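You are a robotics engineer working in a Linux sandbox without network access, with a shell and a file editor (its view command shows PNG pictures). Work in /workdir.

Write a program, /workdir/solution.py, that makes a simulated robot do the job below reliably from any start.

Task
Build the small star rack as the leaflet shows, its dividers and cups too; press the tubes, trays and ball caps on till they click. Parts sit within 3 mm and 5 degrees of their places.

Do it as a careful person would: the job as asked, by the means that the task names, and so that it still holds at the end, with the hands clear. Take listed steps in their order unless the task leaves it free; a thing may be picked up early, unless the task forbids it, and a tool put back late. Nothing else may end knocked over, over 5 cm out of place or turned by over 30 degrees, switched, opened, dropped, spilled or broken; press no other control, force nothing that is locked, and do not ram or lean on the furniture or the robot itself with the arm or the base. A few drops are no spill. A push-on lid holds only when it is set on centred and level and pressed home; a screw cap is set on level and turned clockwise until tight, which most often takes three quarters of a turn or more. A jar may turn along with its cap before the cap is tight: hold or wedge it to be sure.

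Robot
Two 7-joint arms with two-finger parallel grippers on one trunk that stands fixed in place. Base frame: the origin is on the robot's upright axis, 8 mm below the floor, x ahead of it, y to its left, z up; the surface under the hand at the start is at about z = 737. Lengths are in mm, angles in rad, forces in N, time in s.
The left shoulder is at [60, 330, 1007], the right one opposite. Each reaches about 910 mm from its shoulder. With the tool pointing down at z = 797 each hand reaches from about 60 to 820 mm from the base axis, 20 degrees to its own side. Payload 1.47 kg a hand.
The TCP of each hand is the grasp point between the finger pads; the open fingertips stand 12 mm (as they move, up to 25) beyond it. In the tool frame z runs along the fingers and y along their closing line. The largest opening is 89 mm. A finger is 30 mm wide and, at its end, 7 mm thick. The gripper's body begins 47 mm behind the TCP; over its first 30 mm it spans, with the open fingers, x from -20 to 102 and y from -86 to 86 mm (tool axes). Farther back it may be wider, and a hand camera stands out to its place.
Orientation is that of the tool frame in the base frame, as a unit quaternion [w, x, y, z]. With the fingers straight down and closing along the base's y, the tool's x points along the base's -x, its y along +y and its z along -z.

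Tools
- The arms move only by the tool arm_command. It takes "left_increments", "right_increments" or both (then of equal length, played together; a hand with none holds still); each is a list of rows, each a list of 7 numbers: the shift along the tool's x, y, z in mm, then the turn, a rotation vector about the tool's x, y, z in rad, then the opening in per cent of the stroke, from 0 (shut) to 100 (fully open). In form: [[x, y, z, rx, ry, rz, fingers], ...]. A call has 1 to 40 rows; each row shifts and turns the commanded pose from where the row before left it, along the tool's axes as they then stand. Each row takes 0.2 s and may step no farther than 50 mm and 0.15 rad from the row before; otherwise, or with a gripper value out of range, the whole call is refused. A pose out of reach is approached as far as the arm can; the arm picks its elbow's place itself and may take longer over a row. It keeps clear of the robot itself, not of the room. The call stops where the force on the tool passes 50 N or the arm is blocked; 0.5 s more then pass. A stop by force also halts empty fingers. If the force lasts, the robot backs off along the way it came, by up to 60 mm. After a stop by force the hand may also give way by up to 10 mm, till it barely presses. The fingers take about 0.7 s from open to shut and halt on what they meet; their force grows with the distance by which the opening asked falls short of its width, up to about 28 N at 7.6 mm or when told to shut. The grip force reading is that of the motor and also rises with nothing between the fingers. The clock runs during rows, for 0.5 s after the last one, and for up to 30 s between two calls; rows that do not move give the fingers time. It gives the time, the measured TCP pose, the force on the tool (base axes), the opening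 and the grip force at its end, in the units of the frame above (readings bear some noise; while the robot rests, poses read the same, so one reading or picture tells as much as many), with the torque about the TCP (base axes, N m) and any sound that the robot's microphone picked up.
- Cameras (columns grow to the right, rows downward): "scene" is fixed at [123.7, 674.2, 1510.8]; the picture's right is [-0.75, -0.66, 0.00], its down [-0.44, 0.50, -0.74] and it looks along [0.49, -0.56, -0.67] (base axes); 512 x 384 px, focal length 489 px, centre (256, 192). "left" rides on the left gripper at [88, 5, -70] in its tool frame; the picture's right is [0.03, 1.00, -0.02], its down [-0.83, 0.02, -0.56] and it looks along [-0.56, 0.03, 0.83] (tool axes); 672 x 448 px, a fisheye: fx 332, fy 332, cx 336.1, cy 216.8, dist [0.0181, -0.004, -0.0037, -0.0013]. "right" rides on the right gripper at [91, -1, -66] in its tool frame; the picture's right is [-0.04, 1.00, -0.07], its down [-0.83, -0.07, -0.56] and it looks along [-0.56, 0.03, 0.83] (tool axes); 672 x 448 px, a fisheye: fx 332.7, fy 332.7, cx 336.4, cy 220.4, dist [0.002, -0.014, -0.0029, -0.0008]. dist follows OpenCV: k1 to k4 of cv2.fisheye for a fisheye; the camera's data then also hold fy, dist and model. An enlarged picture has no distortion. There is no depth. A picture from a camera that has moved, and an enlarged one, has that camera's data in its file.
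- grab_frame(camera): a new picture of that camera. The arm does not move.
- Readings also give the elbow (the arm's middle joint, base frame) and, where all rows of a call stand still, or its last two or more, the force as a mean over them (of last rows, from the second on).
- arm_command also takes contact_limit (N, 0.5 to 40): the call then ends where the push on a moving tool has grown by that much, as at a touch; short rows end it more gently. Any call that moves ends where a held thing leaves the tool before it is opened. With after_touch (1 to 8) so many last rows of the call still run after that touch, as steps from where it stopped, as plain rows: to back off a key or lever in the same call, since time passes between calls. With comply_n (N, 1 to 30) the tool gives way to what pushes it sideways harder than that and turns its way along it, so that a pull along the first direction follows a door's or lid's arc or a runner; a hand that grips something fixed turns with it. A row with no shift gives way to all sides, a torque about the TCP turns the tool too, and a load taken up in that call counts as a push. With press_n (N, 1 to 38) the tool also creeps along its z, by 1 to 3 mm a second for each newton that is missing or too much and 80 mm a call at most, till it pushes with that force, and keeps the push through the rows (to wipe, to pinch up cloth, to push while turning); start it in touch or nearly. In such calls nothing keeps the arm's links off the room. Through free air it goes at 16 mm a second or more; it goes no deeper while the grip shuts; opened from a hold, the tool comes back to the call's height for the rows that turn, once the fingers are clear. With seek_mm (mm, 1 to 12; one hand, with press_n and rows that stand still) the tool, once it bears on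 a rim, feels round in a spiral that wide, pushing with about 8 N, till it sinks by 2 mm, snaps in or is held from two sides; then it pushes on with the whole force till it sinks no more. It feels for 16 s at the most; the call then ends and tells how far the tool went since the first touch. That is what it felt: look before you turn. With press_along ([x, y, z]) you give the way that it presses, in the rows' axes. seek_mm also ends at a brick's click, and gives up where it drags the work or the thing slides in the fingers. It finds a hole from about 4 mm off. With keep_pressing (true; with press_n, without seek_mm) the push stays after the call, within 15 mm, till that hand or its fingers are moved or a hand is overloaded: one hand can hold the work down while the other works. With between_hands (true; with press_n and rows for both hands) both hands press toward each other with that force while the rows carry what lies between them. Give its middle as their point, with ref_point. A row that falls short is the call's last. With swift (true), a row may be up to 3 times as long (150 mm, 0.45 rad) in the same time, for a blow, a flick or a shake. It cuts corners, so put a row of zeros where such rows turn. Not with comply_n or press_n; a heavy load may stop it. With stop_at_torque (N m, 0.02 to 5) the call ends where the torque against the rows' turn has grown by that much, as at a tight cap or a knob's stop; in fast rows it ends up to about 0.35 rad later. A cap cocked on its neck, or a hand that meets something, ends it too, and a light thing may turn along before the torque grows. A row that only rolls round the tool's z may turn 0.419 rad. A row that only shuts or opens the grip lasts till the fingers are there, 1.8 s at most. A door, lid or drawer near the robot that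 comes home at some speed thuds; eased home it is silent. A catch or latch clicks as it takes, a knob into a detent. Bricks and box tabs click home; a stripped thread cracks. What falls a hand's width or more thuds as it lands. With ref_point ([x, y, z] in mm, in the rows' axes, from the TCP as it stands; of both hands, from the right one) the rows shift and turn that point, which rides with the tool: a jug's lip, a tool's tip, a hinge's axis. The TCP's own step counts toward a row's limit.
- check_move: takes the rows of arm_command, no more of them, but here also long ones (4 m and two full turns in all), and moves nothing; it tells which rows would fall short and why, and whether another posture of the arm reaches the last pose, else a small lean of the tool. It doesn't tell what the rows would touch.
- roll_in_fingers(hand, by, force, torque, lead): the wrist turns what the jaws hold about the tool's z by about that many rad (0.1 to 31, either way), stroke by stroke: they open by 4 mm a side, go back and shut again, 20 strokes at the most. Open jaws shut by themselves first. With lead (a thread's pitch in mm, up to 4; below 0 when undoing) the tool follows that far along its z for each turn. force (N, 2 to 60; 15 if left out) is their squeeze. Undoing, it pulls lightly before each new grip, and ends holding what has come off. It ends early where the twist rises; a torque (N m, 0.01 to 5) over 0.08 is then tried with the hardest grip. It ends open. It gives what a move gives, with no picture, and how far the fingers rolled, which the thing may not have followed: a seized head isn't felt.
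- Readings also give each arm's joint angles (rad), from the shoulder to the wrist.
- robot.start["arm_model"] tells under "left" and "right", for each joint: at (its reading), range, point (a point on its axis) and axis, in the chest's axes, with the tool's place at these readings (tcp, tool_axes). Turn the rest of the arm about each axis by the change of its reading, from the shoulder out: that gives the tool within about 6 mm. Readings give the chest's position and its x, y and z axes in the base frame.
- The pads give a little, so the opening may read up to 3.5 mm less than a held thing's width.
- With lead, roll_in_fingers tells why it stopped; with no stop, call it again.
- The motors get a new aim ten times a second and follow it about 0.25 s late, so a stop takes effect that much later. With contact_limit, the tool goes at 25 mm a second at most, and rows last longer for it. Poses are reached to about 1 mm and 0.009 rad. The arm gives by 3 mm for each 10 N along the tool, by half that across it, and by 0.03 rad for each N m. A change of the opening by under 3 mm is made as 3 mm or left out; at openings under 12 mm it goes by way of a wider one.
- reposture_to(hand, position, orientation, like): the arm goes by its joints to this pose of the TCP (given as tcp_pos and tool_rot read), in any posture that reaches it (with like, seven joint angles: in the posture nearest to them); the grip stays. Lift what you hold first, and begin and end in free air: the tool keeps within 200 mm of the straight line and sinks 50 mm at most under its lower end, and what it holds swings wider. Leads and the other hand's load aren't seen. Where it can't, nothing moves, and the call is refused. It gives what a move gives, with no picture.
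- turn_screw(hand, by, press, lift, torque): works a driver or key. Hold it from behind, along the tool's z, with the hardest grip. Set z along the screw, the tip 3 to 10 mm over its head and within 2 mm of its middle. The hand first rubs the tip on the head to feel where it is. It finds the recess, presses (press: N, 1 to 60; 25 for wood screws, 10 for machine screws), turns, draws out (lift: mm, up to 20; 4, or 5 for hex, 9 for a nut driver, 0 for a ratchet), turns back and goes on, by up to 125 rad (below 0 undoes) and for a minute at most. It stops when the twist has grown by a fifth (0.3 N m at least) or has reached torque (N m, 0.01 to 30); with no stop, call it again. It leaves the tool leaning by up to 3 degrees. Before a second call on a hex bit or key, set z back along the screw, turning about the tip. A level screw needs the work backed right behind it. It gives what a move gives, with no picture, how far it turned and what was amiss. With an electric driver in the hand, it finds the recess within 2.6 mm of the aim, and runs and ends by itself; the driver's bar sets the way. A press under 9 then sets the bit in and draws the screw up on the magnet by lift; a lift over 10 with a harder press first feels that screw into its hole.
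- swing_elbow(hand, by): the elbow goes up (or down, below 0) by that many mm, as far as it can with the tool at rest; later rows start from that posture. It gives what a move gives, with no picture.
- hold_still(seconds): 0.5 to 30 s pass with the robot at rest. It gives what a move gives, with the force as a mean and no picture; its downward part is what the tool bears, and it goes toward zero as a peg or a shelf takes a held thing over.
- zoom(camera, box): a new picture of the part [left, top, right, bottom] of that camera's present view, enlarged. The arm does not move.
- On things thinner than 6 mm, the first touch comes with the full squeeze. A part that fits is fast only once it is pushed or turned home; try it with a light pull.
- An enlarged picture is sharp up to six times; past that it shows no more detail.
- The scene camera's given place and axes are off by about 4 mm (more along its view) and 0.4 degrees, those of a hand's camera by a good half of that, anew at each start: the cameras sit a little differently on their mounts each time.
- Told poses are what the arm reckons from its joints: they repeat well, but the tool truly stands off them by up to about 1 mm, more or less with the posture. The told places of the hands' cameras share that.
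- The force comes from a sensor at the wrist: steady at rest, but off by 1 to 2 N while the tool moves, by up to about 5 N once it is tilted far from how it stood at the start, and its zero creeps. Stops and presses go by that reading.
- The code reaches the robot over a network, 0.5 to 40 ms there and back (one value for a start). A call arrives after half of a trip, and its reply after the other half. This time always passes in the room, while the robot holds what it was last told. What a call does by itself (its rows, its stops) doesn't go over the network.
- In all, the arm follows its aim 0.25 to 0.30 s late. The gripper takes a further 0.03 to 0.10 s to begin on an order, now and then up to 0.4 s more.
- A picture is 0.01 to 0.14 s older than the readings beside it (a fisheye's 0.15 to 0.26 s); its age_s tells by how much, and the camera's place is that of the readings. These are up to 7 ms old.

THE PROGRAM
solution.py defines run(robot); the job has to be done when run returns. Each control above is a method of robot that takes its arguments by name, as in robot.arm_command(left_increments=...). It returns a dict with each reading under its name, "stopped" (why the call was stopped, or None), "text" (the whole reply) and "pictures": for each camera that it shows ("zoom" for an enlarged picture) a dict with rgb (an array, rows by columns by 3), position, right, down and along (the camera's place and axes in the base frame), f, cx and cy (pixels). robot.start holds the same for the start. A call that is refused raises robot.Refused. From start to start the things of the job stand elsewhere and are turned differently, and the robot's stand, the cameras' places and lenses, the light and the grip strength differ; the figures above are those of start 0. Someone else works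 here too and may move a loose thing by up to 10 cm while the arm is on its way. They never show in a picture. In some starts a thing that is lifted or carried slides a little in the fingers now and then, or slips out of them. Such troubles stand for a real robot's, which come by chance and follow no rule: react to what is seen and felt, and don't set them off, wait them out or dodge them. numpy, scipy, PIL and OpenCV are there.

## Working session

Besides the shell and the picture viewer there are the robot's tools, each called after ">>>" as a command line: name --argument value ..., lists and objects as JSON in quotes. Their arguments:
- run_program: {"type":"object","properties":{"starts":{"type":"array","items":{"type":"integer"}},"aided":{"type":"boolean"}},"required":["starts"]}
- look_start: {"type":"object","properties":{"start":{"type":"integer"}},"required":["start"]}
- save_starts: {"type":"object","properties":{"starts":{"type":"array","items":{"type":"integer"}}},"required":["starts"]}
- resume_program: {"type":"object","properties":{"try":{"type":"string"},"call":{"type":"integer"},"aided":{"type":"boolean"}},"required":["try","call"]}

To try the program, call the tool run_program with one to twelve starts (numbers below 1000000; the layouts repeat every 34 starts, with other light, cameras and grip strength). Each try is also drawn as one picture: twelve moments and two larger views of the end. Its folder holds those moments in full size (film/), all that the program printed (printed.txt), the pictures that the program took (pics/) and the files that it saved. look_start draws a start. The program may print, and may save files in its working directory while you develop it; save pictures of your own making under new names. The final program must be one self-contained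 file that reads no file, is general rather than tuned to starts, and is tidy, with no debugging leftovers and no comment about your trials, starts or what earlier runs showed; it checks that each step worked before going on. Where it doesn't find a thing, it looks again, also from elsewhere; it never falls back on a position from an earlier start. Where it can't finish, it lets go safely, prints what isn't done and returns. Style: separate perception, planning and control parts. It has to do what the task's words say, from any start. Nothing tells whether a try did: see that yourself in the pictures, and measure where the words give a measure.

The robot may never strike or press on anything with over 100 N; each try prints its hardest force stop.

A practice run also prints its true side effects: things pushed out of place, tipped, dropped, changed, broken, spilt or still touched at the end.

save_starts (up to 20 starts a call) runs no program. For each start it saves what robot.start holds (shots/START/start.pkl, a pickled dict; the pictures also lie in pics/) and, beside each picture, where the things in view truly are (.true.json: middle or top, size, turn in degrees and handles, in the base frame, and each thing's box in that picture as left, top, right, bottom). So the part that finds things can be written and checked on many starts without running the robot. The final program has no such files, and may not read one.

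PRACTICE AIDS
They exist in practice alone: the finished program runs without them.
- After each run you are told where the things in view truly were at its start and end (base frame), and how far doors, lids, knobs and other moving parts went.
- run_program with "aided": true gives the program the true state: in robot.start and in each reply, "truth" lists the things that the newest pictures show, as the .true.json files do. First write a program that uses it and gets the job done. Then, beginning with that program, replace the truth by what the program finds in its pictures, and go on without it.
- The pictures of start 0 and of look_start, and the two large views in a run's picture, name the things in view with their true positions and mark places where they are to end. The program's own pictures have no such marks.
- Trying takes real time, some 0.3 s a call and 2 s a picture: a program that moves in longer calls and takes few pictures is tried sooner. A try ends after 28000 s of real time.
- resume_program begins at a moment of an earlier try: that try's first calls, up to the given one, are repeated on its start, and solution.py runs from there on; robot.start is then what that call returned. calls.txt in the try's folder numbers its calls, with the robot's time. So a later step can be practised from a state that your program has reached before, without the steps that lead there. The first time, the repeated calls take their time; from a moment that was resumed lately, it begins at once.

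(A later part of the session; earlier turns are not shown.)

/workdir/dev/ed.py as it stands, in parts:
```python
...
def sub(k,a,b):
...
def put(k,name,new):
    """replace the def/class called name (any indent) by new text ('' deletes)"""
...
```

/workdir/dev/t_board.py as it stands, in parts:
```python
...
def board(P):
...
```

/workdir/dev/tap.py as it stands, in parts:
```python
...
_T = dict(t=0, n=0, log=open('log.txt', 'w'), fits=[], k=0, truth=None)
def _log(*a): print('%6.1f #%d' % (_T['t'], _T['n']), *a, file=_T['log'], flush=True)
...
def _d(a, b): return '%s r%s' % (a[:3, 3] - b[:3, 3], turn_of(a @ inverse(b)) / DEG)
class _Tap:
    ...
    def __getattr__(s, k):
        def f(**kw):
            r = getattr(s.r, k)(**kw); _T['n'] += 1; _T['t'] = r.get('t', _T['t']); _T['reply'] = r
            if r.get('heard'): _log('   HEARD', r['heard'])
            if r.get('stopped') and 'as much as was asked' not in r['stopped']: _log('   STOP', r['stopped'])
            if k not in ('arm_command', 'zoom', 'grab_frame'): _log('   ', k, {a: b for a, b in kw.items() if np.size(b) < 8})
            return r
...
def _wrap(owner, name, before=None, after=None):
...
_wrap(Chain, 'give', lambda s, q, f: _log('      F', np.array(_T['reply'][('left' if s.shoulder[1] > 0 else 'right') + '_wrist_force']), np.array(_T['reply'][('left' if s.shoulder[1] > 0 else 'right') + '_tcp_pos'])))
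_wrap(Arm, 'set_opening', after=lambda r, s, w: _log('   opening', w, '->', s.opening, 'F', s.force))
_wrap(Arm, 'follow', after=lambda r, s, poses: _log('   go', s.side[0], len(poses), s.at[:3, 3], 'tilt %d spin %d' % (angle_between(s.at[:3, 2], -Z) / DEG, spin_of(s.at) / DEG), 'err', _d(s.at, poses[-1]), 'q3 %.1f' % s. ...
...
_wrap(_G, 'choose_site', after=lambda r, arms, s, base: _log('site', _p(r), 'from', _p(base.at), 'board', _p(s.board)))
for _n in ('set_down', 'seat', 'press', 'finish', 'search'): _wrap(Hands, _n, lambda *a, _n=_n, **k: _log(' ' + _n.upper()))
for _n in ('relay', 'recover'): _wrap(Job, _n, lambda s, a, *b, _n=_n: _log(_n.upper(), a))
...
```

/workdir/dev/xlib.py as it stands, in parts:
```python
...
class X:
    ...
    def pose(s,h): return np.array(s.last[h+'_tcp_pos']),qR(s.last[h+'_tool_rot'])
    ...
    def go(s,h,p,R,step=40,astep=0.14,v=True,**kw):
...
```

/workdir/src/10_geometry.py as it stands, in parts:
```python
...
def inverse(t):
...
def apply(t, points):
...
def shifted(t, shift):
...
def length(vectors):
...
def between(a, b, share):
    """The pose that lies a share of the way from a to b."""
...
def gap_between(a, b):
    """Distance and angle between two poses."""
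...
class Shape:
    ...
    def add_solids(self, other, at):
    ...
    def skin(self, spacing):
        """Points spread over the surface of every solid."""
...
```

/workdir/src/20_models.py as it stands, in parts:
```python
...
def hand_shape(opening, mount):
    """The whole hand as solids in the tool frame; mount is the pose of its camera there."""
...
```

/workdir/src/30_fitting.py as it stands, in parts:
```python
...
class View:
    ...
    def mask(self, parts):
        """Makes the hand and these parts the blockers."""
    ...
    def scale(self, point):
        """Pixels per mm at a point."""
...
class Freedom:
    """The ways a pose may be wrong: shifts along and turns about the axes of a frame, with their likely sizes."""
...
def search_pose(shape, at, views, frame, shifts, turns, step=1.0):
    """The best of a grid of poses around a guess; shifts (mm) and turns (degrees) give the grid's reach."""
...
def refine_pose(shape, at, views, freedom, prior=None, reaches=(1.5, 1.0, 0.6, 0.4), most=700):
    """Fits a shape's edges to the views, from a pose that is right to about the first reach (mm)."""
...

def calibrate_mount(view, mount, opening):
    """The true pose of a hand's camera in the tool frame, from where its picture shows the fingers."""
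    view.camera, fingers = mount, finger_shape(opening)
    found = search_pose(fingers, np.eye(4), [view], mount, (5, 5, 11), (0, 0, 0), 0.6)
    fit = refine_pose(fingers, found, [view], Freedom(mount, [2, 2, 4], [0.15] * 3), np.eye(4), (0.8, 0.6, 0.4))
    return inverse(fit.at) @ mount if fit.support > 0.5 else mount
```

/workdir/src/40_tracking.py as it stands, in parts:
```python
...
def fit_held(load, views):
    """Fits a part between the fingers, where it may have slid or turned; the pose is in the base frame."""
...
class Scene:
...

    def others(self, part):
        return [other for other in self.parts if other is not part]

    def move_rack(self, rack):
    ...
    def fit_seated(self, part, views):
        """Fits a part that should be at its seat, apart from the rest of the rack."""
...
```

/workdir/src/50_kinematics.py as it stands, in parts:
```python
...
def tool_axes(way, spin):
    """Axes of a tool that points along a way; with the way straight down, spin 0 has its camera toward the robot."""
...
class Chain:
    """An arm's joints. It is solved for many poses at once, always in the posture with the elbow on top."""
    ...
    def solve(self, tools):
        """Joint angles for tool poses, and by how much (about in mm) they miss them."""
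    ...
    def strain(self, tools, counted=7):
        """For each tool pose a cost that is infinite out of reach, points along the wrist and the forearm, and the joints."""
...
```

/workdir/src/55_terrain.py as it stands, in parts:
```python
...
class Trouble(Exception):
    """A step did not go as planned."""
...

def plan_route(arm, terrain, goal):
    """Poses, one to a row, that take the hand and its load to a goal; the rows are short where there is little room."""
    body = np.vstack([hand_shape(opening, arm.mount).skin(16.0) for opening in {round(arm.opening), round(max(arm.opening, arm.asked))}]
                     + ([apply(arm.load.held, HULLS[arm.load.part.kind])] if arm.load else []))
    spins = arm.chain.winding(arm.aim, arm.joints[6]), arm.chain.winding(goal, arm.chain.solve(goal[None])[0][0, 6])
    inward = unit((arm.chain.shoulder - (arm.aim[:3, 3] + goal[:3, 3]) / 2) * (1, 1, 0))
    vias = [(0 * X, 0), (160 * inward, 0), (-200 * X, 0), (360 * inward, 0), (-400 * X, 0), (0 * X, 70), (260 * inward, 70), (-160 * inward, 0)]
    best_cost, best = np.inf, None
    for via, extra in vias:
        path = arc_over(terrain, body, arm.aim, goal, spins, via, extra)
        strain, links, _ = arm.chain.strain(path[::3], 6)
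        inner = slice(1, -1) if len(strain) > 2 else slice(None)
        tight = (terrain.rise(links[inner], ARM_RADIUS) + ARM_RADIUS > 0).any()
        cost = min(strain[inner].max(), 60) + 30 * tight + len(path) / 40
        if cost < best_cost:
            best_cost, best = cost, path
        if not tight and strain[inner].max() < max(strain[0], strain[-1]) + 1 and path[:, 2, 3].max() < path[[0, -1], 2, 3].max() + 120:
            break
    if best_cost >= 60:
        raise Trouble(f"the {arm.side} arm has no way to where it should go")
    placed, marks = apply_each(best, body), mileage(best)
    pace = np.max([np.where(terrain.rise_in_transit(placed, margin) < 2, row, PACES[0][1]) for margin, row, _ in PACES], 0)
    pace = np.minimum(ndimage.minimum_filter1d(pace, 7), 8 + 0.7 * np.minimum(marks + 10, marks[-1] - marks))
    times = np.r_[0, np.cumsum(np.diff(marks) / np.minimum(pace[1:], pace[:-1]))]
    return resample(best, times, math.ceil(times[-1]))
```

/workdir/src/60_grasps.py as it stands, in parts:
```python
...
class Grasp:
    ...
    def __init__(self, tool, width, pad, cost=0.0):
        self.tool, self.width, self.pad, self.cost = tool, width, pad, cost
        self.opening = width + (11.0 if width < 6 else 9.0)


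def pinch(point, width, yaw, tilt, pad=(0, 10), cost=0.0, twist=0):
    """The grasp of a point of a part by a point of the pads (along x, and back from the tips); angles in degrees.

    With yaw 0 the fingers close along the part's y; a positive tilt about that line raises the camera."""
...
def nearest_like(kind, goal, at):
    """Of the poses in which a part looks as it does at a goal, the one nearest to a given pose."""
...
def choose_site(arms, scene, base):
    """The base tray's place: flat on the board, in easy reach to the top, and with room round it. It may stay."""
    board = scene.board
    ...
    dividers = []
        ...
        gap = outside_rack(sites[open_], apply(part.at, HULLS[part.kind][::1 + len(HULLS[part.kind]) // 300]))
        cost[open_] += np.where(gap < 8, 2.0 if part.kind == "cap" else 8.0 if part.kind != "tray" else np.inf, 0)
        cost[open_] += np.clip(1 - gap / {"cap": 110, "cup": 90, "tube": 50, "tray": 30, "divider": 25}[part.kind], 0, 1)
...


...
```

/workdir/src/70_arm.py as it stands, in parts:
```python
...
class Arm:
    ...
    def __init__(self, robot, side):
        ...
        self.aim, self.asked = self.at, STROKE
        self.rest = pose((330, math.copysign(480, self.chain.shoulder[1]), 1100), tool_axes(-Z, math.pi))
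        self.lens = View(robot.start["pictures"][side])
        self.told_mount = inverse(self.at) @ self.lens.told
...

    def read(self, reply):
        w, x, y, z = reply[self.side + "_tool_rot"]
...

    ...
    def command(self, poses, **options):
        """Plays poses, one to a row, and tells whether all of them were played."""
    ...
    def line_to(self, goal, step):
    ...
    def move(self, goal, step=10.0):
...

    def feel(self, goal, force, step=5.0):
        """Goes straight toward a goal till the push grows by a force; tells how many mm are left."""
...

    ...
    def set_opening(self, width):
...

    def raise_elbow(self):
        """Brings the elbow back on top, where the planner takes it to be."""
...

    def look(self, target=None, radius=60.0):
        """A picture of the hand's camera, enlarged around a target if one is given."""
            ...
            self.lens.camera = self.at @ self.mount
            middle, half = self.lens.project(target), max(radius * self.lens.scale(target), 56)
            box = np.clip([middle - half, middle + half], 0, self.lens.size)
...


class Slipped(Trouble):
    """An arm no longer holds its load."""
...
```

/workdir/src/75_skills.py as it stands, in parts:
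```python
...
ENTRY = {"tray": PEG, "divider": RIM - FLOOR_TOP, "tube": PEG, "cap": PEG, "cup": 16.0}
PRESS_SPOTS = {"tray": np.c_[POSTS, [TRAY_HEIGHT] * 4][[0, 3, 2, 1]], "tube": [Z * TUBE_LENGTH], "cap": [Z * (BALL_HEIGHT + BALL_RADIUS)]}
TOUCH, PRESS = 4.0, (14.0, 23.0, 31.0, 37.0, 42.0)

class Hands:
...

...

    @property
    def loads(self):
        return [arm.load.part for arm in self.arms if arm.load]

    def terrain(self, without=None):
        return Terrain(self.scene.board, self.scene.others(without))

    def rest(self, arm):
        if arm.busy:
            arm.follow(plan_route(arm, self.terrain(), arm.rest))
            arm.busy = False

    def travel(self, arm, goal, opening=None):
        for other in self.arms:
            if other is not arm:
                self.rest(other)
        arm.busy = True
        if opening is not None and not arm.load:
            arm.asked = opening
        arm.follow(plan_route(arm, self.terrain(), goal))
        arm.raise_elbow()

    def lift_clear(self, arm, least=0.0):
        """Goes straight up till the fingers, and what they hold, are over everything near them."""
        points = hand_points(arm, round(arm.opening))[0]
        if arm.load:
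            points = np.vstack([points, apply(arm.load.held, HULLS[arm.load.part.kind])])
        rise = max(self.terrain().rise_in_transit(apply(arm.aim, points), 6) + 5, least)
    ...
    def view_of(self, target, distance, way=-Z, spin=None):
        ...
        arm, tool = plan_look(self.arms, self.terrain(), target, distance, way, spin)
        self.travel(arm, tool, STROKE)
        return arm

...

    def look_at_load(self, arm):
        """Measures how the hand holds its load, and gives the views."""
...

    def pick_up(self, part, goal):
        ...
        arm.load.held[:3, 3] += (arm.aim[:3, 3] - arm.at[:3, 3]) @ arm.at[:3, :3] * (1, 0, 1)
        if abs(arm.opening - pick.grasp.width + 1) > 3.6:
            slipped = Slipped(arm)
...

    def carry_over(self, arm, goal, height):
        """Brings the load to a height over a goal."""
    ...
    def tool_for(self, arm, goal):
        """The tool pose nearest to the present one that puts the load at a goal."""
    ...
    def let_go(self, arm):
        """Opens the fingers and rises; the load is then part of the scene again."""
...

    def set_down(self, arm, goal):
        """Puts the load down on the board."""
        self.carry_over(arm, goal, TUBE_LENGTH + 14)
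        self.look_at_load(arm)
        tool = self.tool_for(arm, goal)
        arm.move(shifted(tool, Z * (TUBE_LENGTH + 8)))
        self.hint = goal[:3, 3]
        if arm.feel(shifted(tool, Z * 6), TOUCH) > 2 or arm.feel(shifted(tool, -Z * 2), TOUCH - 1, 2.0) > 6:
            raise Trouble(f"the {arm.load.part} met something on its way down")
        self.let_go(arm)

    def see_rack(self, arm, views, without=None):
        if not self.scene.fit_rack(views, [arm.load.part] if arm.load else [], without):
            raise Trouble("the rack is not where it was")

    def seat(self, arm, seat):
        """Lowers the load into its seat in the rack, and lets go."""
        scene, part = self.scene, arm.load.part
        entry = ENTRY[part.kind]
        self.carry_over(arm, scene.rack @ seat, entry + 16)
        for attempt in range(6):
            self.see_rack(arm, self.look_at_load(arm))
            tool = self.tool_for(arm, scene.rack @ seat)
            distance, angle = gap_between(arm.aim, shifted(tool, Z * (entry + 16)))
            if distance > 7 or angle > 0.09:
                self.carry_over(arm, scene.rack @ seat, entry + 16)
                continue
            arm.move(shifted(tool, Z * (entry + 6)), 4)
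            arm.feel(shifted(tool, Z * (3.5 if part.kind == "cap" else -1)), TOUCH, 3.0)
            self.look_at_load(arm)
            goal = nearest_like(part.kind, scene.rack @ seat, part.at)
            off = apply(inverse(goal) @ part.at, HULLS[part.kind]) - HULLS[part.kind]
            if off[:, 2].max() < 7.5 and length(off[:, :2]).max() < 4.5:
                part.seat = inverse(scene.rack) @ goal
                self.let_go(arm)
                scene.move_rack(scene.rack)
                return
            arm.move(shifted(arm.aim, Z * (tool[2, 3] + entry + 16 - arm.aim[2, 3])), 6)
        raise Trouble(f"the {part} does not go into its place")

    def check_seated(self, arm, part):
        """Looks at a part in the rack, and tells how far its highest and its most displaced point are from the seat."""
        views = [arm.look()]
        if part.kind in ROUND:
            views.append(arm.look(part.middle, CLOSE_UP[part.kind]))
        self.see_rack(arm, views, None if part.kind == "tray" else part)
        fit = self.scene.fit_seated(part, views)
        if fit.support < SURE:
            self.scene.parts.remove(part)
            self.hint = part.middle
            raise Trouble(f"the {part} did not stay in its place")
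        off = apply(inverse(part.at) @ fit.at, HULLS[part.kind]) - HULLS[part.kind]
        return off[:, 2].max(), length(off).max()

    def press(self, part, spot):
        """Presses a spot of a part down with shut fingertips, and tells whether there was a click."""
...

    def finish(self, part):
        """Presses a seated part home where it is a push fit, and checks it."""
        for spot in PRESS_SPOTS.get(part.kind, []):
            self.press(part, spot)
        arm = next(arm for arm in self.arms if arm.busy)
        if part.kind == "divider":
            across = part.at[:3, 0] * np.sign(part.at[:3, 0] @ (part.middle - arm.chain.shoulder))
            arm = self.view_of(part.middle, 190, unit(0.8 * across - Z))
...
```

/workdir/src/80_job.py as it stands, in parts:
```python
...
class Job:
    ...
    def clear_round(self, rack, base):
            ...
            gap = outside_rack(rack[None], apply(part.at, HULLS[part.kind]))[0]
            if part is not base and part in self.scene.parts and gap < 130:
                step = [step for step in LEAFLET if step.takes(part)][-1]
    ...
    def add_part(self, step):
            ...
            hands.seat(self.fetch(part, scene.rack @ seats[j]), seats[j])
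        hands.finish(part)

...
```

View /workdir/tmp/a.png

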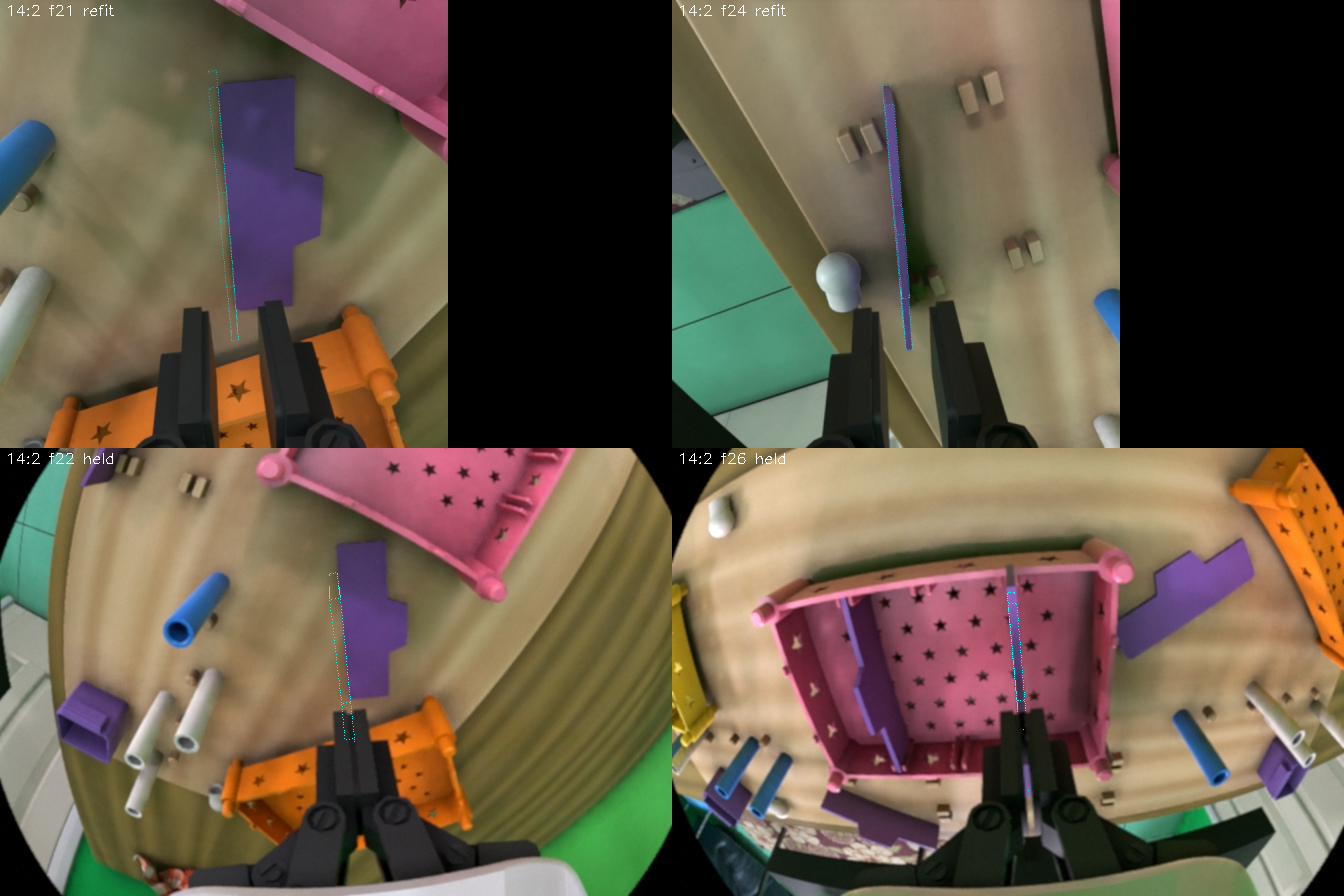

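```bash
cd /workdir && cat > tmp/e.py <<'EOF'
import sys; sys.path.insert(0,'dev')
from ed import *
sub(30,'''def calibrate_mount(''','''def register(view, shape, at):
    """Shifts a view's camera so that its picture agrees with a shape at a known pose, and tells whether it does."""
    frame = pose(at[:3, 3], view.camera[:3, :3])
    guess = search_pose(shape, at, [view], frame, (8, 8, 0), (0, 0, 0), 0.7)
    fit = refine_pose(shape, guess, [view], Freedom(frame, (4, 4, 0.5), (0, 0, 0)), at, (1.0, 0.6))
    view.camera = shifted(view.camera, at[:3, 3] - fit.at[:3, 3])
    return fit.support > 0.42 and fit.count > 50


def calibrate_mount(''')
sub(70,'''        self.rest = pose((330, math.copysign(480, self.chain.shoulder[1]), 1100), tool_axes(-Z, math.pi))
''','')
sub(70,'''    def read(self, reply):''','''    @property
    def rest(self):
        """The pose, well to the side, from which the camera watches the middle of the board."""
        side = np.sign(self.chain.shoulder[1])
        return pose((490, 470 * side, 1125), tool_axes((0, -0.5 * side, -1), -side * math.pi / 2))

    @property
    def wound(self):
        """Whether the upper arm has twisted far from the posture that the planner reckons with."""
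        return abs(self.joints[2]) > 1.5

    def read(self, reply):''')
put(70,'follow','''
    def can_follow(self, poses):
        rows = self.rows(poses[::-1 - len(poses) // 41][::-1])
        return "every row is in reach" in self.robot.check_move(**{self.side + "_increments": rows})["text"]

    def follow(self, poses):
        """Plays poses through free air, and makes sure that the hand ends at the last one."""
        goal = poses[-1]
        for _ in range(3):
            if not self.command(poses + [goal]) and "left the tool" not in self.stopped:
                raise Trouble(f"the {self.side} arm was stopped on its way")
            if gap_between(self.at, self.aim)[0] > 1.5:
                self.command([self.aim] * 2)
            distance, angle = gap_between(self.at, goal)
            if distance < 2.5 and angle < 0.025:
                self.aim = between(self.aim, self.at, 0.35)
                return
            self.aim = self.at
            if distance > 40:
                break
            poses = self.line_to(goal, 8)
        raise Trouble(f"the {self.side} arm fell short")
''')
put(70,'raise_elbow','''
    def unwind(self):
        """Takes the planner's posture again; the hand has to be in free air."""
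        x, y, z, w = Rotation.from_matrix(self.at[:3, :3]).as_quat()
        try:
            self.read(self.robot.reposture_to(hand=self.side, position=self.at[:3, 3].tolist(), orientation=[w, x, y, z],
                                              like=self.chain.solve(self.at[None])[0][0].tolist()))
        except self.robot.Refused:
            return
        self.aim = self.at
''')
sub(70,'''    def feel(self''','''    def settle(self, goal):
        """Comes down to just over a goal in small steps, making up for what the arm misses to the side."""
        for height in (6.0, 3.5, 2.0, 1.0, 0.4, 0.0, 0.0):
            self.command(self.line_to(shifted(goal, Z * height), 5))
            self.aim = between(self.aim, self.at, 0.7)
            if height <= 2 and length((self.at - goal)[:2, 3]) < 0.35:
                break

    def feel(self''')
sub(70,"self.lens.scale(target), 56)","self.lens.scale(target), 40)")
put(75,'rest','''
    def other(self, arm):
        return self.arms[arm is self.arms[0]]

    def rest(self, arm):
        if arm.busy:
            arm.follow(plan_route(arm, self.terrain(), arm.rest))
            if abs(arm.joints[2]) > 0.8:
                arm.unwind()
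            if not arm.load and arm.asked < STROKE:
                arm.set_opening(STROKE)
            arm.busy = False
''')
put(75,'travel','''
    def travel(self, arm, goal, opening=None):
        """Brings a hand to a goal; an arm that winds itself up on the way starts anew from its rest pose."""
        self.rest(self.other(arm))
        for again in (False, True):
            route = plan_route(arm, self.terrain(), goal, opening)
            if again or len(route) < 4 or arm.can_follow(route):
                arm.busy = True
                if opening is not None:
                    arm.asked = opening
                arm.follow(route)
                if again or len(route) < 4 or not arm.wound:
                    return
            self.rest(arm)
''')
sub(75,"self.travel(arm, tool, STROKE)","self.travel(arm, tool, None if arm.load else STROKE)")
sub(55,"def plan_route(arm, terrain, goal):","def plan_route(arm, terrain, goal, opening=None):")
sub(55,"[hand_shape(opening, arm.mount).skin(16.0) for opening in {round(arm.opening), round(max(arm.opening, arm.asked))}]","[hand_shape(width, arm.mount).skin(16.0) for width in {arm.opening, arm.opening if opening is None else opening}]")
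put(75,'look_at_load','''
    def side_views(self, arm, target, radius, landmark=None):
        """What the resting arm sees of a target, lined up by a part of known pose or else by the working hand."""
        view, hand = self.other(arm).look(target, radius), hand_shape(arm.opening, arm.mount)
        agrees = landmark is None and register(view.mask(self.scene.parts), hand, arm.at)
        view.hand.add_solids(hand, arm.at)
        return [view] if agrees or (landmark and register(view.mask(self.scene.others(landmark)), landmark.shape, landmark.at)) else []

    def look_at_load(self, arm, from_side=False):
        """Measures how the hand holds its load, and gives the views of the hand's own camera."""
        load, radius = arm.load, CLOSE_UP[arm.load.part.kind] + 6
        middle = apply(arm.at @ load.held, PROBES[load.part.kind].mean(0))
        views = [arm.look()]
        if load.part.kind in ROUND:
            views.append(arm.look(middle - 8 * Z, radius))
        aside = self.side_views(arm, middle, radius) if from_side else []
        fit = fit_held(load, [view.mask(self.scene.parts) for view in views + aside])
        if fit.support < SURE or not load.grasp.fits(arm.opening):
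            raise Slipped(arm)
        if aside or load.part.kind != "divider":
            load.held = inverse(views[0].tool) @ fit.at
        load.part.at = arm.at @ load.held
        return views
''')
sub(60,'''        self.opening = width + (11.0 if width < 6 else 9.0)
''','''        self.opening = width + (11.0 if width < 6 else 9.0)

    def fits(self, opening):
        """Whether shut fingers that stand this far apart may hold the part in this way."""
        return max(self.width - 4.6, 0.35 * self.width) < opening < self.width + 2.6
''')
sub(75,"if abs(arm.opening - pick.grasp.width + 1) > 3.6:","if not pick.grasp.fits(arm.opening):")
put(75,'set_down','''
    def set_down(self, arm, goal):
        """Puts the load down on the board."""
        self.carry_over(arm, goal, TUBE_LENGTH + 14)
        self.look_at_load(arm, True)
        tool = self.tool_for(arm, goal)
        arm.move(shifted(tool, Z * (TUBE_LENGTH + 8)))
        self.hint = goal[:3, 3]
        if arm.feel(shifted(tool, Z * 5), TOUCH) > 8:
            raise Trouble(f"the {arm.load.part} met something on its way down")
        if not arm.stopped:
            arm.feel(shifted(tool, -Z * 5), TOUCH - 1.5, 1.5)
        self.let_go(arm)
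''')
put(75,'seat','''
    def seat(self, arm, seat):
        """Lowers the load into its seat in the rack, and lets go."""
        scene, part, clicks = self.scene, arm.load.part, arm.clicks
        entry = ENTRY[part.kind]
        self.carry_over(arm, scene.rack @ seat, entry + HOVER)
        for nudge in NUDGES:
            self.see_rack(arm, self.look_at_load(arm, True))
            tool = self.tool_for(arm, scene.rack @ shifted(seat, nudge))
            distance, angle = gap_between(arm.aim, shifted(tool, Z * (entry + HOVER)))
            if distance > 7 or angle > 0.09:
                self.carry_over(arm, scene.rack @ seat, entry + HOVER)
                continue
            arm.settle(shifted(tool, Z * (entry + 2.5)))
            entered = not arm.feel(shifted(tool, Z * (entry - 7)), TOUCH, 1.5)
            if entered and arm.feel(shifted(tool, Z * (3.5 if part.kind == "cap" else -1)), TOUCH, 2.5) < 5:
                part.seat = inverse(scene.rack) @ nearest_like(part.kind, scene.rack @ seat, part.at)
                part.home = arm.clicks > clicks
                self.let_go(arm)
                scene.move_rack(scene.rack)
                return
            arm.move(shifted(arm.aim, Z * (tool[2, 3] + entry + HOVER - arm.aim[2, 3])), 6)
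        raise Trouble(f"the {part} does not go into its place")
''')
put(75,'check_seated','''
    def check_seated(self, arm, part):
        """Looks at a part in the rack, and tells how far its most displaced point is from the seat."""
        views = [arm.look()]
        self.see_rack(arm, views, None if part.kind == "tray" else part)
        if part.kind != "tray":
            views += self.side_views(arm, part.middle, 85, self.scene.top_tray)
        fit = self.scene.fit_seated(part, views)
        if fit.support < SURE:
            self.scene.parts.remove(part)
            self.hint = part.middle
            raise Trouble(f"the {part} did not stay in its place")
        return length(apply(inverse(part.at) @ fit.at, HULLS[part.kind]) - HULLS[part.kind]).max()
''')
put(75,'finish','''
    def finish(self, part):
        """Presses a seated part home where it is a push fit, and checks it."""
        if not any(self.press(part, spot) for spot in PRESS_SPOTS.get(part.kind, [])):
            self.check_seated(next(arm for arm in self.arms if arm.busy), part)
        part.home = True
''')
sub(75,'''PRESS_SPOTS = {"tray": np.c_[POSTS, [TRAY_HEIGHT] * 4][[0, 3, 2, 1]], "tube": [Z * TUBE_LENGTH], "cap": [Z * (BALL_HEIGHT + BALL_RADIUS)]}
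''','''HOVER = 16.0
NUDGES = np.array([(0, 0, 0)] * 3 + [(0.7, 0, 0), (-0.7, 0, 0), (0, 0, 0), (0.3, 1, 0), (-0.3, -1, 0), (0, 0, 0)])
# Where to press each push fit, one spot after the other till it clicks.
PRESS_SPOTS = {"tray": [(x, y, FLOOR_TOP) for x, y in ((0, 0), (25, 0), (-25, 0), (0, 18), (0, -18))],
               "tube": [Z * TUBE_LENGTH] * 3, "cap": [Z * (BALL_HEIGHT + BALL_RADIUS)] * 3}
''')
sub(40,'''    def others(self''','''    @property
    def top_tray(self):
        return [part for part in self.built if part.kind == "tray"][-1]

    def others(self''')
sub(80,'''        hands.finish(part)''','''        if not part.home:
            hands.finish(part)''')
sub(60,'''np.where(gap < 8, 2.0 if part.kind == "cap" else 8.0 if part.kind != "tray" else np.inf, 0)''','''np.where(gap < 8, {"cap": 2.0, "cup": 8.0, "tube": 8.0, "divider": 30.0, "tray": np.inf}[part.kind], 0)''')
sub(80,'''            if part is not base and part in self.scene.parts and gap < 130:''','''            if part is not base and part in self.scene.parts and gap < (8 if part.kind == "divider" and base else 130):''')
sub('dev/tap.py',"if k not in ('arm_command', 'zoom', 'grab_frame'):","if k == 'check_move':\n                if 'every row is in reach' not in r['text']: _log('   CHECK', r['text'][:300].replace('\\n', ' '))\n            elif k not in ('arm_command', 'zoom', 'grab_frame'):")
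sub('dev/tap.py',"_wrap(Arm, 'set_opening'","""_wrap(Arm, 'settle', lambda s, g: _T.__setitem__('n0', _T['n']), lambda r, s, g: _log('   settle', _T['n'] - _T['n0'], _d(s.at, g)))
def _reg0(v, *a): _T['cam'] = v.camera
def _reg1(ok, v, *a): v.meta['camera'] = v.camera; _log('   register', ok, 's%.2f' % _T['sup'], (v.camera - _T['cam'])[:3, 3])
_wrap(_G, 'register', _reg0, _reg1)
_wrap(Arm, 'set_opening'""")
sub('mkres',"    s.rest = pose((330, math.copysign(480, s.chain.shoulder[1]), 1100), tool_axes(-Z, math.pi))\n","")
EOF
python tmp/e.py && ./mk && OMP_NUM_THREADS=1 python - <<'EOF'
exec(open('dev/dv.py').read())
r=pickle.load(open('runs/014_start1/fits.pkl','rb')); m=list(r['states'].values())[0]['model']
for s,side in (('left',1),('right',-1)):
    c=Chain(m,s); t=pose((490, 470 * side, 1125), tool_axes((0, -0.5 * side, -1), -side * math.pi / 2)); print(c.strain(t[None]))
EOF
```

```text
(array([0.11]), array([[[ 490.  ,  579.57, 1344.13],
        [ 423.35,  547.55, 1362.1 ],
        [ 349.46,  503.28, 1345.15],
        [ 275.56,  459.02, 1328.19],
        [ 201.67,  414.75, 1311.24]]]), array([[-0.54,  0.09,  0.  ,  1.51,  0.4 ,  1.78,  1.07]]))
(array([0.11]), array([[[ 490.  , -579.57, 1344.13],
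        [ 423.44, -547.67, 1362.08],
        [ 349.54, -503.43, 1345.09],
        [ 275.64, -459.19, 1328.09],
        [ 201.73, -414.95, 1311.1 ]]]), array([[-0.54,  0.09,  0.  ,  1.51,  0.4 ,  1.78,  1.07]]))
```

```bash
cd /workdir && sed -i 's/pose((490, 470 \* side, 1125)/pose((560, 480 * side, 1115)/' src/70_arm.py && ./mk
```

```text
(no output)
```

>>> run_program --starts '[0,1,2,4]'

```text
start 0: the program ran to its end; ended at 991 s after 735 calls; force stops 0; side effects: none; picture: runs/016_start0/film.png
truly, at the start (base frame, mm): pink star tray middle [632.0, -16.0, 775.0], turned 99.0 degrees; purple divider middle [446.0, 55.0, 767.0], turned -179.0 degrees; purple divider middle [411.0, 37.0, 767.0], turned -155.0 degrees; purple divider middle [489.0, -103.0, 767.0], turned -177.0 degrees; purple divider middle [431.0, -96.0, 767.0], turned 166.0 degrees; purple hanging cup middle [410.0, 310.0, 768.0], turned 56.0 degrees; purple hanging cup middle [405.0, -267.0, 768.0], turned -1.0 degrees; yellow star tray middle [703.0, -328.0, 772.0], turned 130.0 degrees; orange star tray middle [611.0, 231.0, 775.0], turned 0.0 degrees; white tube middle [554.0, -310.0, 780.0], turned -96.0 degrees; white tube middle [484.0, 195.0, 780.0], turned -15.0 degrees; white tube middle [467.0, 297.0, 780.0], turned -154.0 degrees; white tube middle [517.0, -236.0, 780.0], turned -20.0 degrees; blue tube middle [453.0, 251.0, 780.0], turned 70.0 degrees; blue tube middle [523.0, -289.0, 780.0], turned 96.0 degrees; blue tube middle [489.0, 165.0, 780.0], turned -101.0 degrees
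truly, at the end (base frame, mm): pink star tray middle [574.0, 2.0, 775.0], turned 95.0 degrees; purple divider middle [577.0, -38.0, 783.0], turned 95.0 degrees; purple divider middle [571.0, 42.0, 783.0], turned -85.0 degrees; purple divider middle [574.0, 2.0, 995.0], turned 94.0 degrees; purple divider middle [574.0, 2.0, 889.0], turned 94.0 degrees; purple hanging cup middle [566.0, 107.0, 985.0], turned 94.0 degrees; purple hanging cup middle [582.0, -103.0, 985.0], turned -86.0 degrees; yellow star tray middle [574.0, 2.0, 882.0], turned -85.0 degrees; orange star tray middle [574.0, 2.0, 988.0], turned -86.0 degrees; white tube middle [641.0, -81.0, 829.0], turned -82.0 degrees; white tube middle [627.0, 94.0, 829.0], turned -169.0 degrees; white tube middle [521.0, -91.0, 829.0], turned -6.0 degrees; blue tube middle [627.0, 94.0, 935.0], turned 159.0 degrees; blue tube middle [521.0, -91.0, 935.0], turned 110.0 degrees; blue tube middle [641.0, -81.0, 935.0], turned -101.0 degrees; white ball cap middle [508.0, 85.0, 1020.0], turned -172.0 degrees
The rack is built.
wall 1381 sim 991 cpu 75 calls 735

start 1: the program ran to its end; ended at 920 s after 708 calls; force stops 0; side effects: none; picture: runs/016_start1/film.png
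truly, at the start (base frame, mm): pink star tray middle [578.0, 114.0, 760.0], turned 132.0 degrees; purple divider middle [345.0, 175.0, 751.0], turned -159.0 degrees; purple divider middle [314.0, 188.0, 751.0], turned -173.0 degrees; purple divider middle [383.0, 46.0, 751.0], turned -12.0 degrees; purple divider middle [327.0, 31.0, 751.0], turned 157.0 degrees; purple hanging cup middle [312.0, 434.0, 753.0], turned -66.0 degrees; purple hanging cup middle [378.0, -210.0, 753.0], turned 135.0 degrees; yellow star tray middle [516.0, 456.0, 760.0], turned 84.0 degrees; orange star tray middle [621.0, -220.0, 756.0], turned 139.0 degrees; white tube middle [420.0, -75.0, 765.0], turned 23.0 degrees; white tube middle [375.0, 312.0, 765.0], turned 146.0 degrees; white tube middle [463.0, -173.0, 765.0], turned 89.0 degrees; white tube middle [421.0, -115.0, 765.0], turned -70.0 degrees; blue tube middle [368.0, 403.0, 765.0], turned 36.0 degrees; blue tube middle [358.0, 482.0, 765.0], turned 158.0 degrees; blue tube middle [357.0, 376.0, 765.0], turned -19.0 degrees
truly, at the end (base frame, mm): pink star tray middle [532.0, 60.0, 760.0], turned 82.0 degrees; purple divider middle [532.0, 60.0, 873.0], turned -98.0 degrees; purple divider middle [533.0, 60.0, 980.0], turned -97.0 degrees; purple divider middle [537.0, 99.0, 767.0], turned -98.0 degrees; purple divider middle [527.0, 20.0, 767.0], turned 83.0 degrees; purple hanging cup middle [312.0, 434.0, 753.0], turned -66.0 degrees; purple hanging cup middle [378.0, -210.0, 753.0], turned 135.0 degrees; yellow star tray middle [532.0, 60.0, 866.0], turned -98.0 degrees; orange star tray middle [532.0, 60.0, 972.0], turned 83.0 degrees; white tube middle [603.0, 139.0, 813.0], turned 53.0 degrees; white tube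 middle [461.0, -20.0, 813.0], turned 85.0 degrees; white tube middle [484.0, 155.0, 813.0], turned 119.0 degrees; white tube middle [580.0, -36.0, 813.0], turned 65.0 degrees; blue tube middle [484.0, 155.0, 919.0], turned -10.0 degrees; blue tube middle [461.0, -20.0, 919.0], turned 113.0 degrees; blue tube middle [603.0, 139.0, 919.0], turned -125.0 degrees
Step 9: the white cap is not in the left hand.
Step 9: no hand can get at the white cap.
Step 9: no hand can get at the white cap.
Step 9: no hand can get at the white cap.
Step 9: no hand can get at the white cap.
Step 9: no hand can get at the white cap.
Stopped: no hand can get at the white cap.
Steps not done: 9 (white cap), 10 (purple cup)
wall 1345 sim 920 cpu 98 calls 708

start 2: the program ran to its end; ended at 762 s after 601 calls; force stops 0; side effects: mini orange is still touched; picture: runs/016_start2/film.png
truly, at the start (base frame, mm): pink star tray middle [625.0, -55.0, 769.0], turned -35.0 degrees; purple divider middle [449.0, 67.0, 761.0], turned 178.0 degrees; purple divider middle [402.0, 90.0, 761.0], turned -34.0 degrees; purple divider middle [443.0, -83.0, 761.0], turned 178.0 degrees; purple divider middle [393.0, -81.0, 761.0], turned -20.0 degrees; purple hanging cup middle [417.0, 312.0, 762.0], turned -54.0 degrees; purple hanging cup middle [394.0, -324.0, 762.0], turned -93.0 degrees; yellow star tray middle [611.0, 317.0, 766.0], turned 78.0 degrees; orange star tray middle [636.0, -310.0, 769.0], turned 48.0 degrees; white tube middle [457.0, -289.0, 774.0], turned 169.0 degrees; white tube middle [453.0, -367.0, 774.0], turned 72.0 degrees; white tube middle [507.0, 294.0, 774.0], turned 162.0 degrees; white tube middle [492.0, -251.0, 774.0], turned 161.0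 degrees; blue tube middle [476.0, -179.0, 774.0], turned 63.0 degrees; blue tube middle [497.0, 357.0, 774.0], turned -47.0 degrees; blue tube middle [468.0, 175.0, 774.0], turned 75.0 degrees
truly, at the end (base frame, mm): pink star tray middle [538.0, -12.0, 769.0], turned -91.0 degrees; purple divider middle [537.0, -52.0, 777.0], turned 89.0 degrees; purple divider middle [402.0, 90.0, 761.0], turned -34.0 degrees; purple divider middle [538.0, 28.0, 777.0], turned -91.0 degrees; purple divider middle [538.0, -12.0, 883.0], turned -91.0 degrees; purple hanging cup middle [417.0, 312.0, 762.0], turned -54.0 degrees; purple hanging cup middle [394.0, -324.0, 762.0], turned -93.0 degrees; yellow star tray middle [538.0, -12.0, 876.0], turned 89.0 degrees; orange star tray middle [647.0, -471.0, 1093.0], turned 0.0 degrees; white tube middle [477.0, -99.0, 823.0], turned 103.0 degrees; white tube middle [599.0, 75.0, 823.0], turned 146.0 degrees; white tube middle [479.0, 77.0, 823.0], turned -165.0 degrees; blue tube middle [597.0, -101.0, 929.0], turned 63.0 degrees; blue tube middle [479.0, 77.0, 929.0], turned -78.0 degrees; blue tube middle [599.0, 75.0, 929.0], turned 75.0 degrees; blue tube middle [477.0, -99.0, 929.0], turned 47.0 degrees
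Step 7: the orange tray does not go into its place.
Step 7: there is no room to put the orange tray down.
Step 7: there is no room to put the orange tray down.
Step 7: there is no room to put the orange tray down.
Step 7: there is no room to put the orange tray down.
Step 7: there is no room to put the orange tray down.
Stopped: there is no room to put the orange tray down.
Steps not done: 7 (orange tray), 8 (purple divider), 9 (white cap), 10 (purple cup)
wall 1143 sim 762 cpu 70 calls 601

start 4: the program ran to its end; ended at 798 s after 615 calls; force stops 0; side effects: none; picture: runs/016_start4/film.png
truly, at the start (base frame, mm): pink star tray middle [537.0, -95.0, 768.0], turned -173.0 degrees; purple divider middle [343.0, -20.0, 764.0], turned 159.0 degrees; purple divider middle [308.0, -15.0, 764.0], turned 177.0 degrees; purple divider middle [309.0, -177.0, 764.0], turned 177.0 degrees; purple divider middle [280.0, -166.0, 764.0], turned 175.0 degrees; purple hanging cup middle [330.0, 268.0, 765.0], turned -86.0 degrees; purple hanging cup middle [281.0, -447.0, 765.0], turned -93.0 degrees; yellow star tray middle [495.0, -400.0, 772.0], turned -39.0 degrees; orange star tray middle [530.0, 142.0, 772.0], turned -98.0 degrees; white tube middle [365.0, -333.0, 777.0], turned 25.0 degrees; white tube middle [339.0, -382.0, 777.0], turned 67.0 degrees; white tube middle [383.0, 219.0, 777.0], turned -92.0 degrees; white tube middle [405.0, 246.0, 777.0], turned 122.0 degrees; blue tube middle [353.0, -282.0, 777.0], turned -160.0 degrees; blue tube middle [375.0, 90.0, 777.0], turned -2.0 degrees; blue tube middle [380.0, 155.0, 777.0], turned -66.0 degrees
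truly, at the end (base frame, mm): pink star tray middle [477.0, -65.0, 772.0], turned -95.0 degrees; purple divider middle [474.0, -106.0, 780.0], turned 85.0 degrees; purple divider middle [480.0, -26.0, 780.0], turned 85.0 degrees; purple divider middle [477.0, -66.0, 886.0], turned -94.0 degrees; purple divider middle [476.0, -66.0, 992.0], turned -94.0 degrees; purple hanging cup middle [330.0, 268.0, 765.0], turned -86.0 degrees; purple hanging cup middle [281.0, -447.0, 765.0], turned -93.0 degrees; yellow star tray middle [477.0, -65.0, 878.0], turned 85.0 degrees; orange star tray middle [477.0, -65.0, 984.0], turned -95.0 degrees; white tube middle [410.0, -148.0, 825.0], turned 54.0 degrees; white tube middle [424.0, 27.0, 825.0], turned 126.0 degrees; white tube middle [530.0, -158.0, 825.0], turned 163.0 degrees; white tube middle [544.0, 18.0, 825.0], turned 92.0 degrees; blue tube middle [410.0, -148.0, 931.0], turned -144.0 degrees; blue tube middle [530.0, -158.0, 931.0], turned -47.0 degrees; blue tube middle [544.0, 18.0, 931.0], turned -80.0 degrees
Step 7: the orange tray is not where it was.
Step 9: the left arm fell short.
Step 9: the left arm fell short.
Step 9: the left arm fell short.
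Step 9: the left arm fell short.
Step 9: the left arm fell short.
Step 9: the left arm fell short.
Stopped: the left arm fell short.
Steps not done: 9 (white cap), 10 (purple cup)
wall 1124 sim 798 cpu 68 calls 615
```

View /workdir/runs/016_start0/film.png

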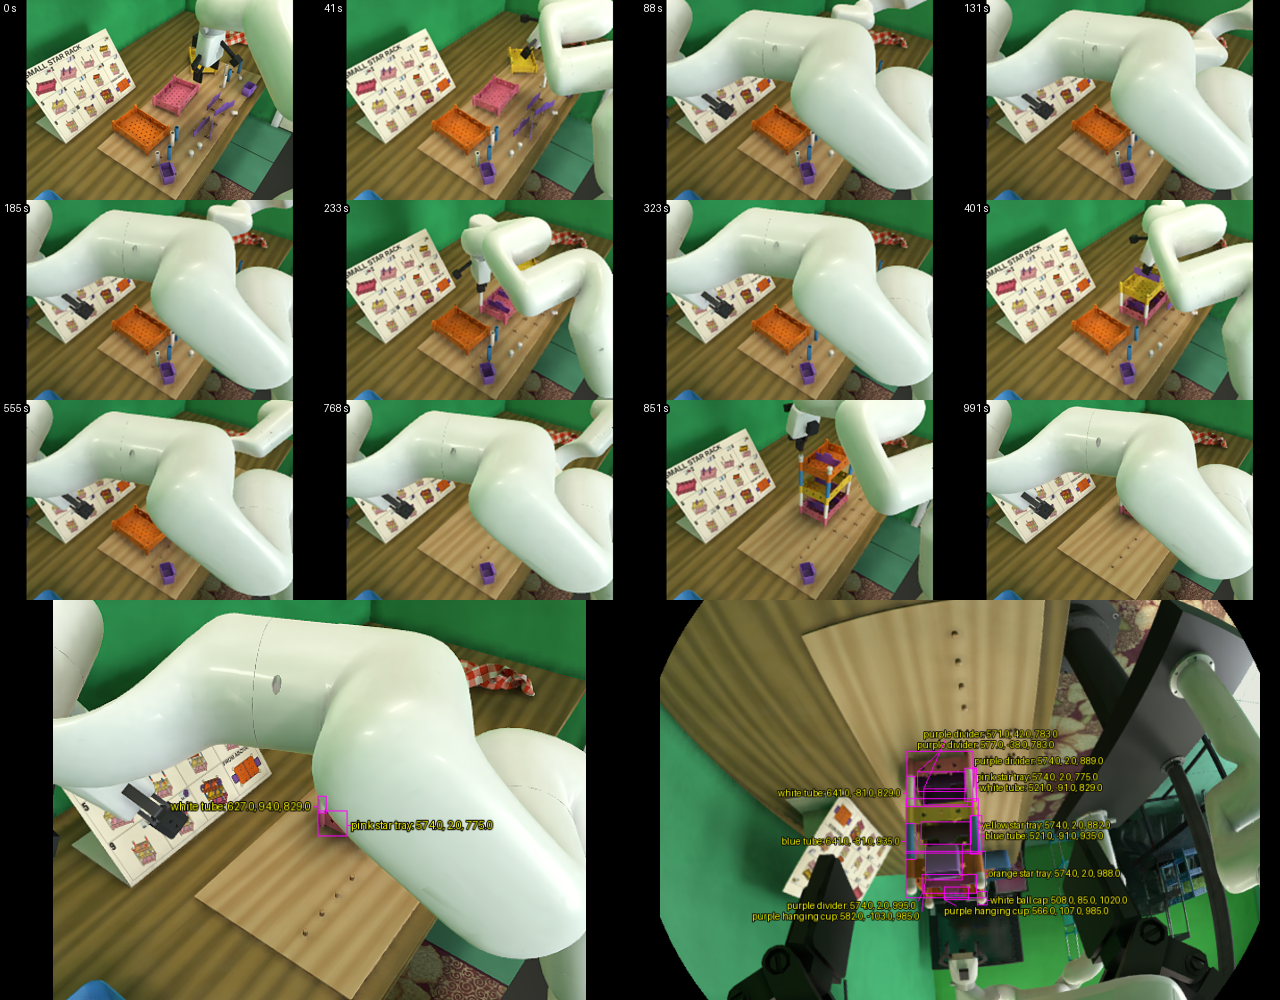

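```bash
cd /workdir && cp -r src tmp/src_016; ls runs/016_start0/film | head -20; echo "--- 4"; ./lg 16 4 0 9999 all | awk '/STEP 9/{f=1} f' | grep -B12 -A3 -m1 RECOVER | cut -c1-260; echo "--- 2";  ./lg 16 2 0 9999 | awk '/STEP 7/{f=1} f' | grep -v register | head -24 | cut -c1-120
```

```text
00_0s.png
01_41s.png
02_88s.png
03_131s.png
04_185s.png
05_233s.png
06_323s.png
07_401s.png
08_555s.png
09_768s.png
10_851s.png
11_991s.png
--- 4
 709.5 #580 == STEP 9 white cap cpu 61
 709.5 #580 SEARCH
 709.5 #581 CHECK left hand would fall short: row 13, 14, 15, 16 (row 13: the arm would meet the other arm; short by 41.0 mm and 0.035 rad; no clear posture reaches the l
 715.4 #582 go l 19 [558.7 479.7 1114.7] tilt 26 spin -89 err [-1.3 -0.3 -0.3] r[0.1 -0.1 0.1] q3 -0.2
 716.7 #583 opening 88.8 -> 88.3 F [0.4 0.5 0.3]
 722.4 #585 RECOVER the left arm fell short
 722.4 #585 == STEP 9 white cap cpu 62
 722.4 #585 SEARCH
 722.4 #586 CHECK left hand would fall short: row 1, 2, 3, 4, 5 (row 1: the arm would meet the other arm; short by 13.0 mm and 0.035 rad; no clear posture reaches the las
--- 2
 666.0 #504 == STEP 7 orange tray cpu 64
 666.0 #504 pick? orange tray [634 -309 776.] right grasp 10 cost 0.4
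 677.2 #511 refit orange tray f84 True s0.81 [635.5 -308.8 738.9] tilt 0 moved [1.3 0.1 -1.1] r[0 -0.2 0.2]
 677.2 #511 pick? orange tray [636 -309 775.] right grasp 10 cost 0.0
 681.8 #513 feel r 5.0 left 0.0 off [0.5 1 0.2] r[-0.1 -0.1 0.1] F [-0.3 0.3 0.1]
 685.8 #516 held tray f85 s0.75 n500 moved [-0.3 -0.1 0.5] r[-0.1 -0.3 0.1]
 685.8 #516 SEAT
 690.2 #520 held tray f86 s0.49 n907 moved [2.4 0.5 -3.9] r[-0.2 0.5 -0.5]
 690.2 #520 rack f87 True s0.72 moved [-0.8 0.9 -1.] r[0.2 -0.2 0.3] tilt 0.18
 694.9 #525 settle 5 [0 0.1 1.3] r[0.1 -0.1 0.1]
 697.2 #526 feel r 4.0 left 0.0 off [-0.1 0.2 0.6] r[0 0.1 -0.1] F [-0.1 0.5 1.7]
 698.4 #527 feel r 4.0 left 6.6 off [0 0.1 6.6] r[-0.1 0.1 -0.1] F [-0.2 0 1.2]
 699.9 #530 held tray f88 s0.50 n901 moved [0.3 0.5 -0.1] r[0 0.1 -0.2]
 699.9 #530 rack f89 True s0.70 moved [-2.3 0.3 -0.7] r[0 0 -0.5] tilt 0.15
 702.9 #533 settle 3 [0.1 0 2.7] r[0.2 0 -0.2]
 704.1 #534 feel r 4.0 left 12.2 off [0 -0.2 12.2] r[0.2 -0.1 -0.4] F [-0.4 0.5 0.7]
 705.3 #537 held tray f90 s0.75 n901 moved [-2.2 -0.9 3.2] r[-0.1 -0.2 0.8]
 705.3 #537 rack f91 True s0.68 moved [0.1 0.6 -0.3] r[0 -0.1 -0.] tilt 0.18
 711.1 #544 settle 7 [0.1 -0.4 -0.] r[0.1 0 -0.]
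 712.7 #545 feel r 4.0 left 5.8 off [0.2 -0.1 5.8] r[0.1 0 -0.] F [0 0.3 -0.8]
 714.1 #548 held tray f92 s0.48 n901 moved [1.5 0.4 -3.3] r[0.1 0.1 -0.4]
 714.1 #548 rack f93 True s0.71 moved [-0.5 0.4 0.2] r[0.1 0 0.] tilt 0.23
 719.5 #554 settle 6 [-0.3 -0.1 -1.7] r[0.2 0 0.3]
 721.5 #555 feel r 4.0 left 0.0 off [0.1 0.4 1.6] r[-0.1 0.2 0.3] F [-0.3 0.3 1.9]
```

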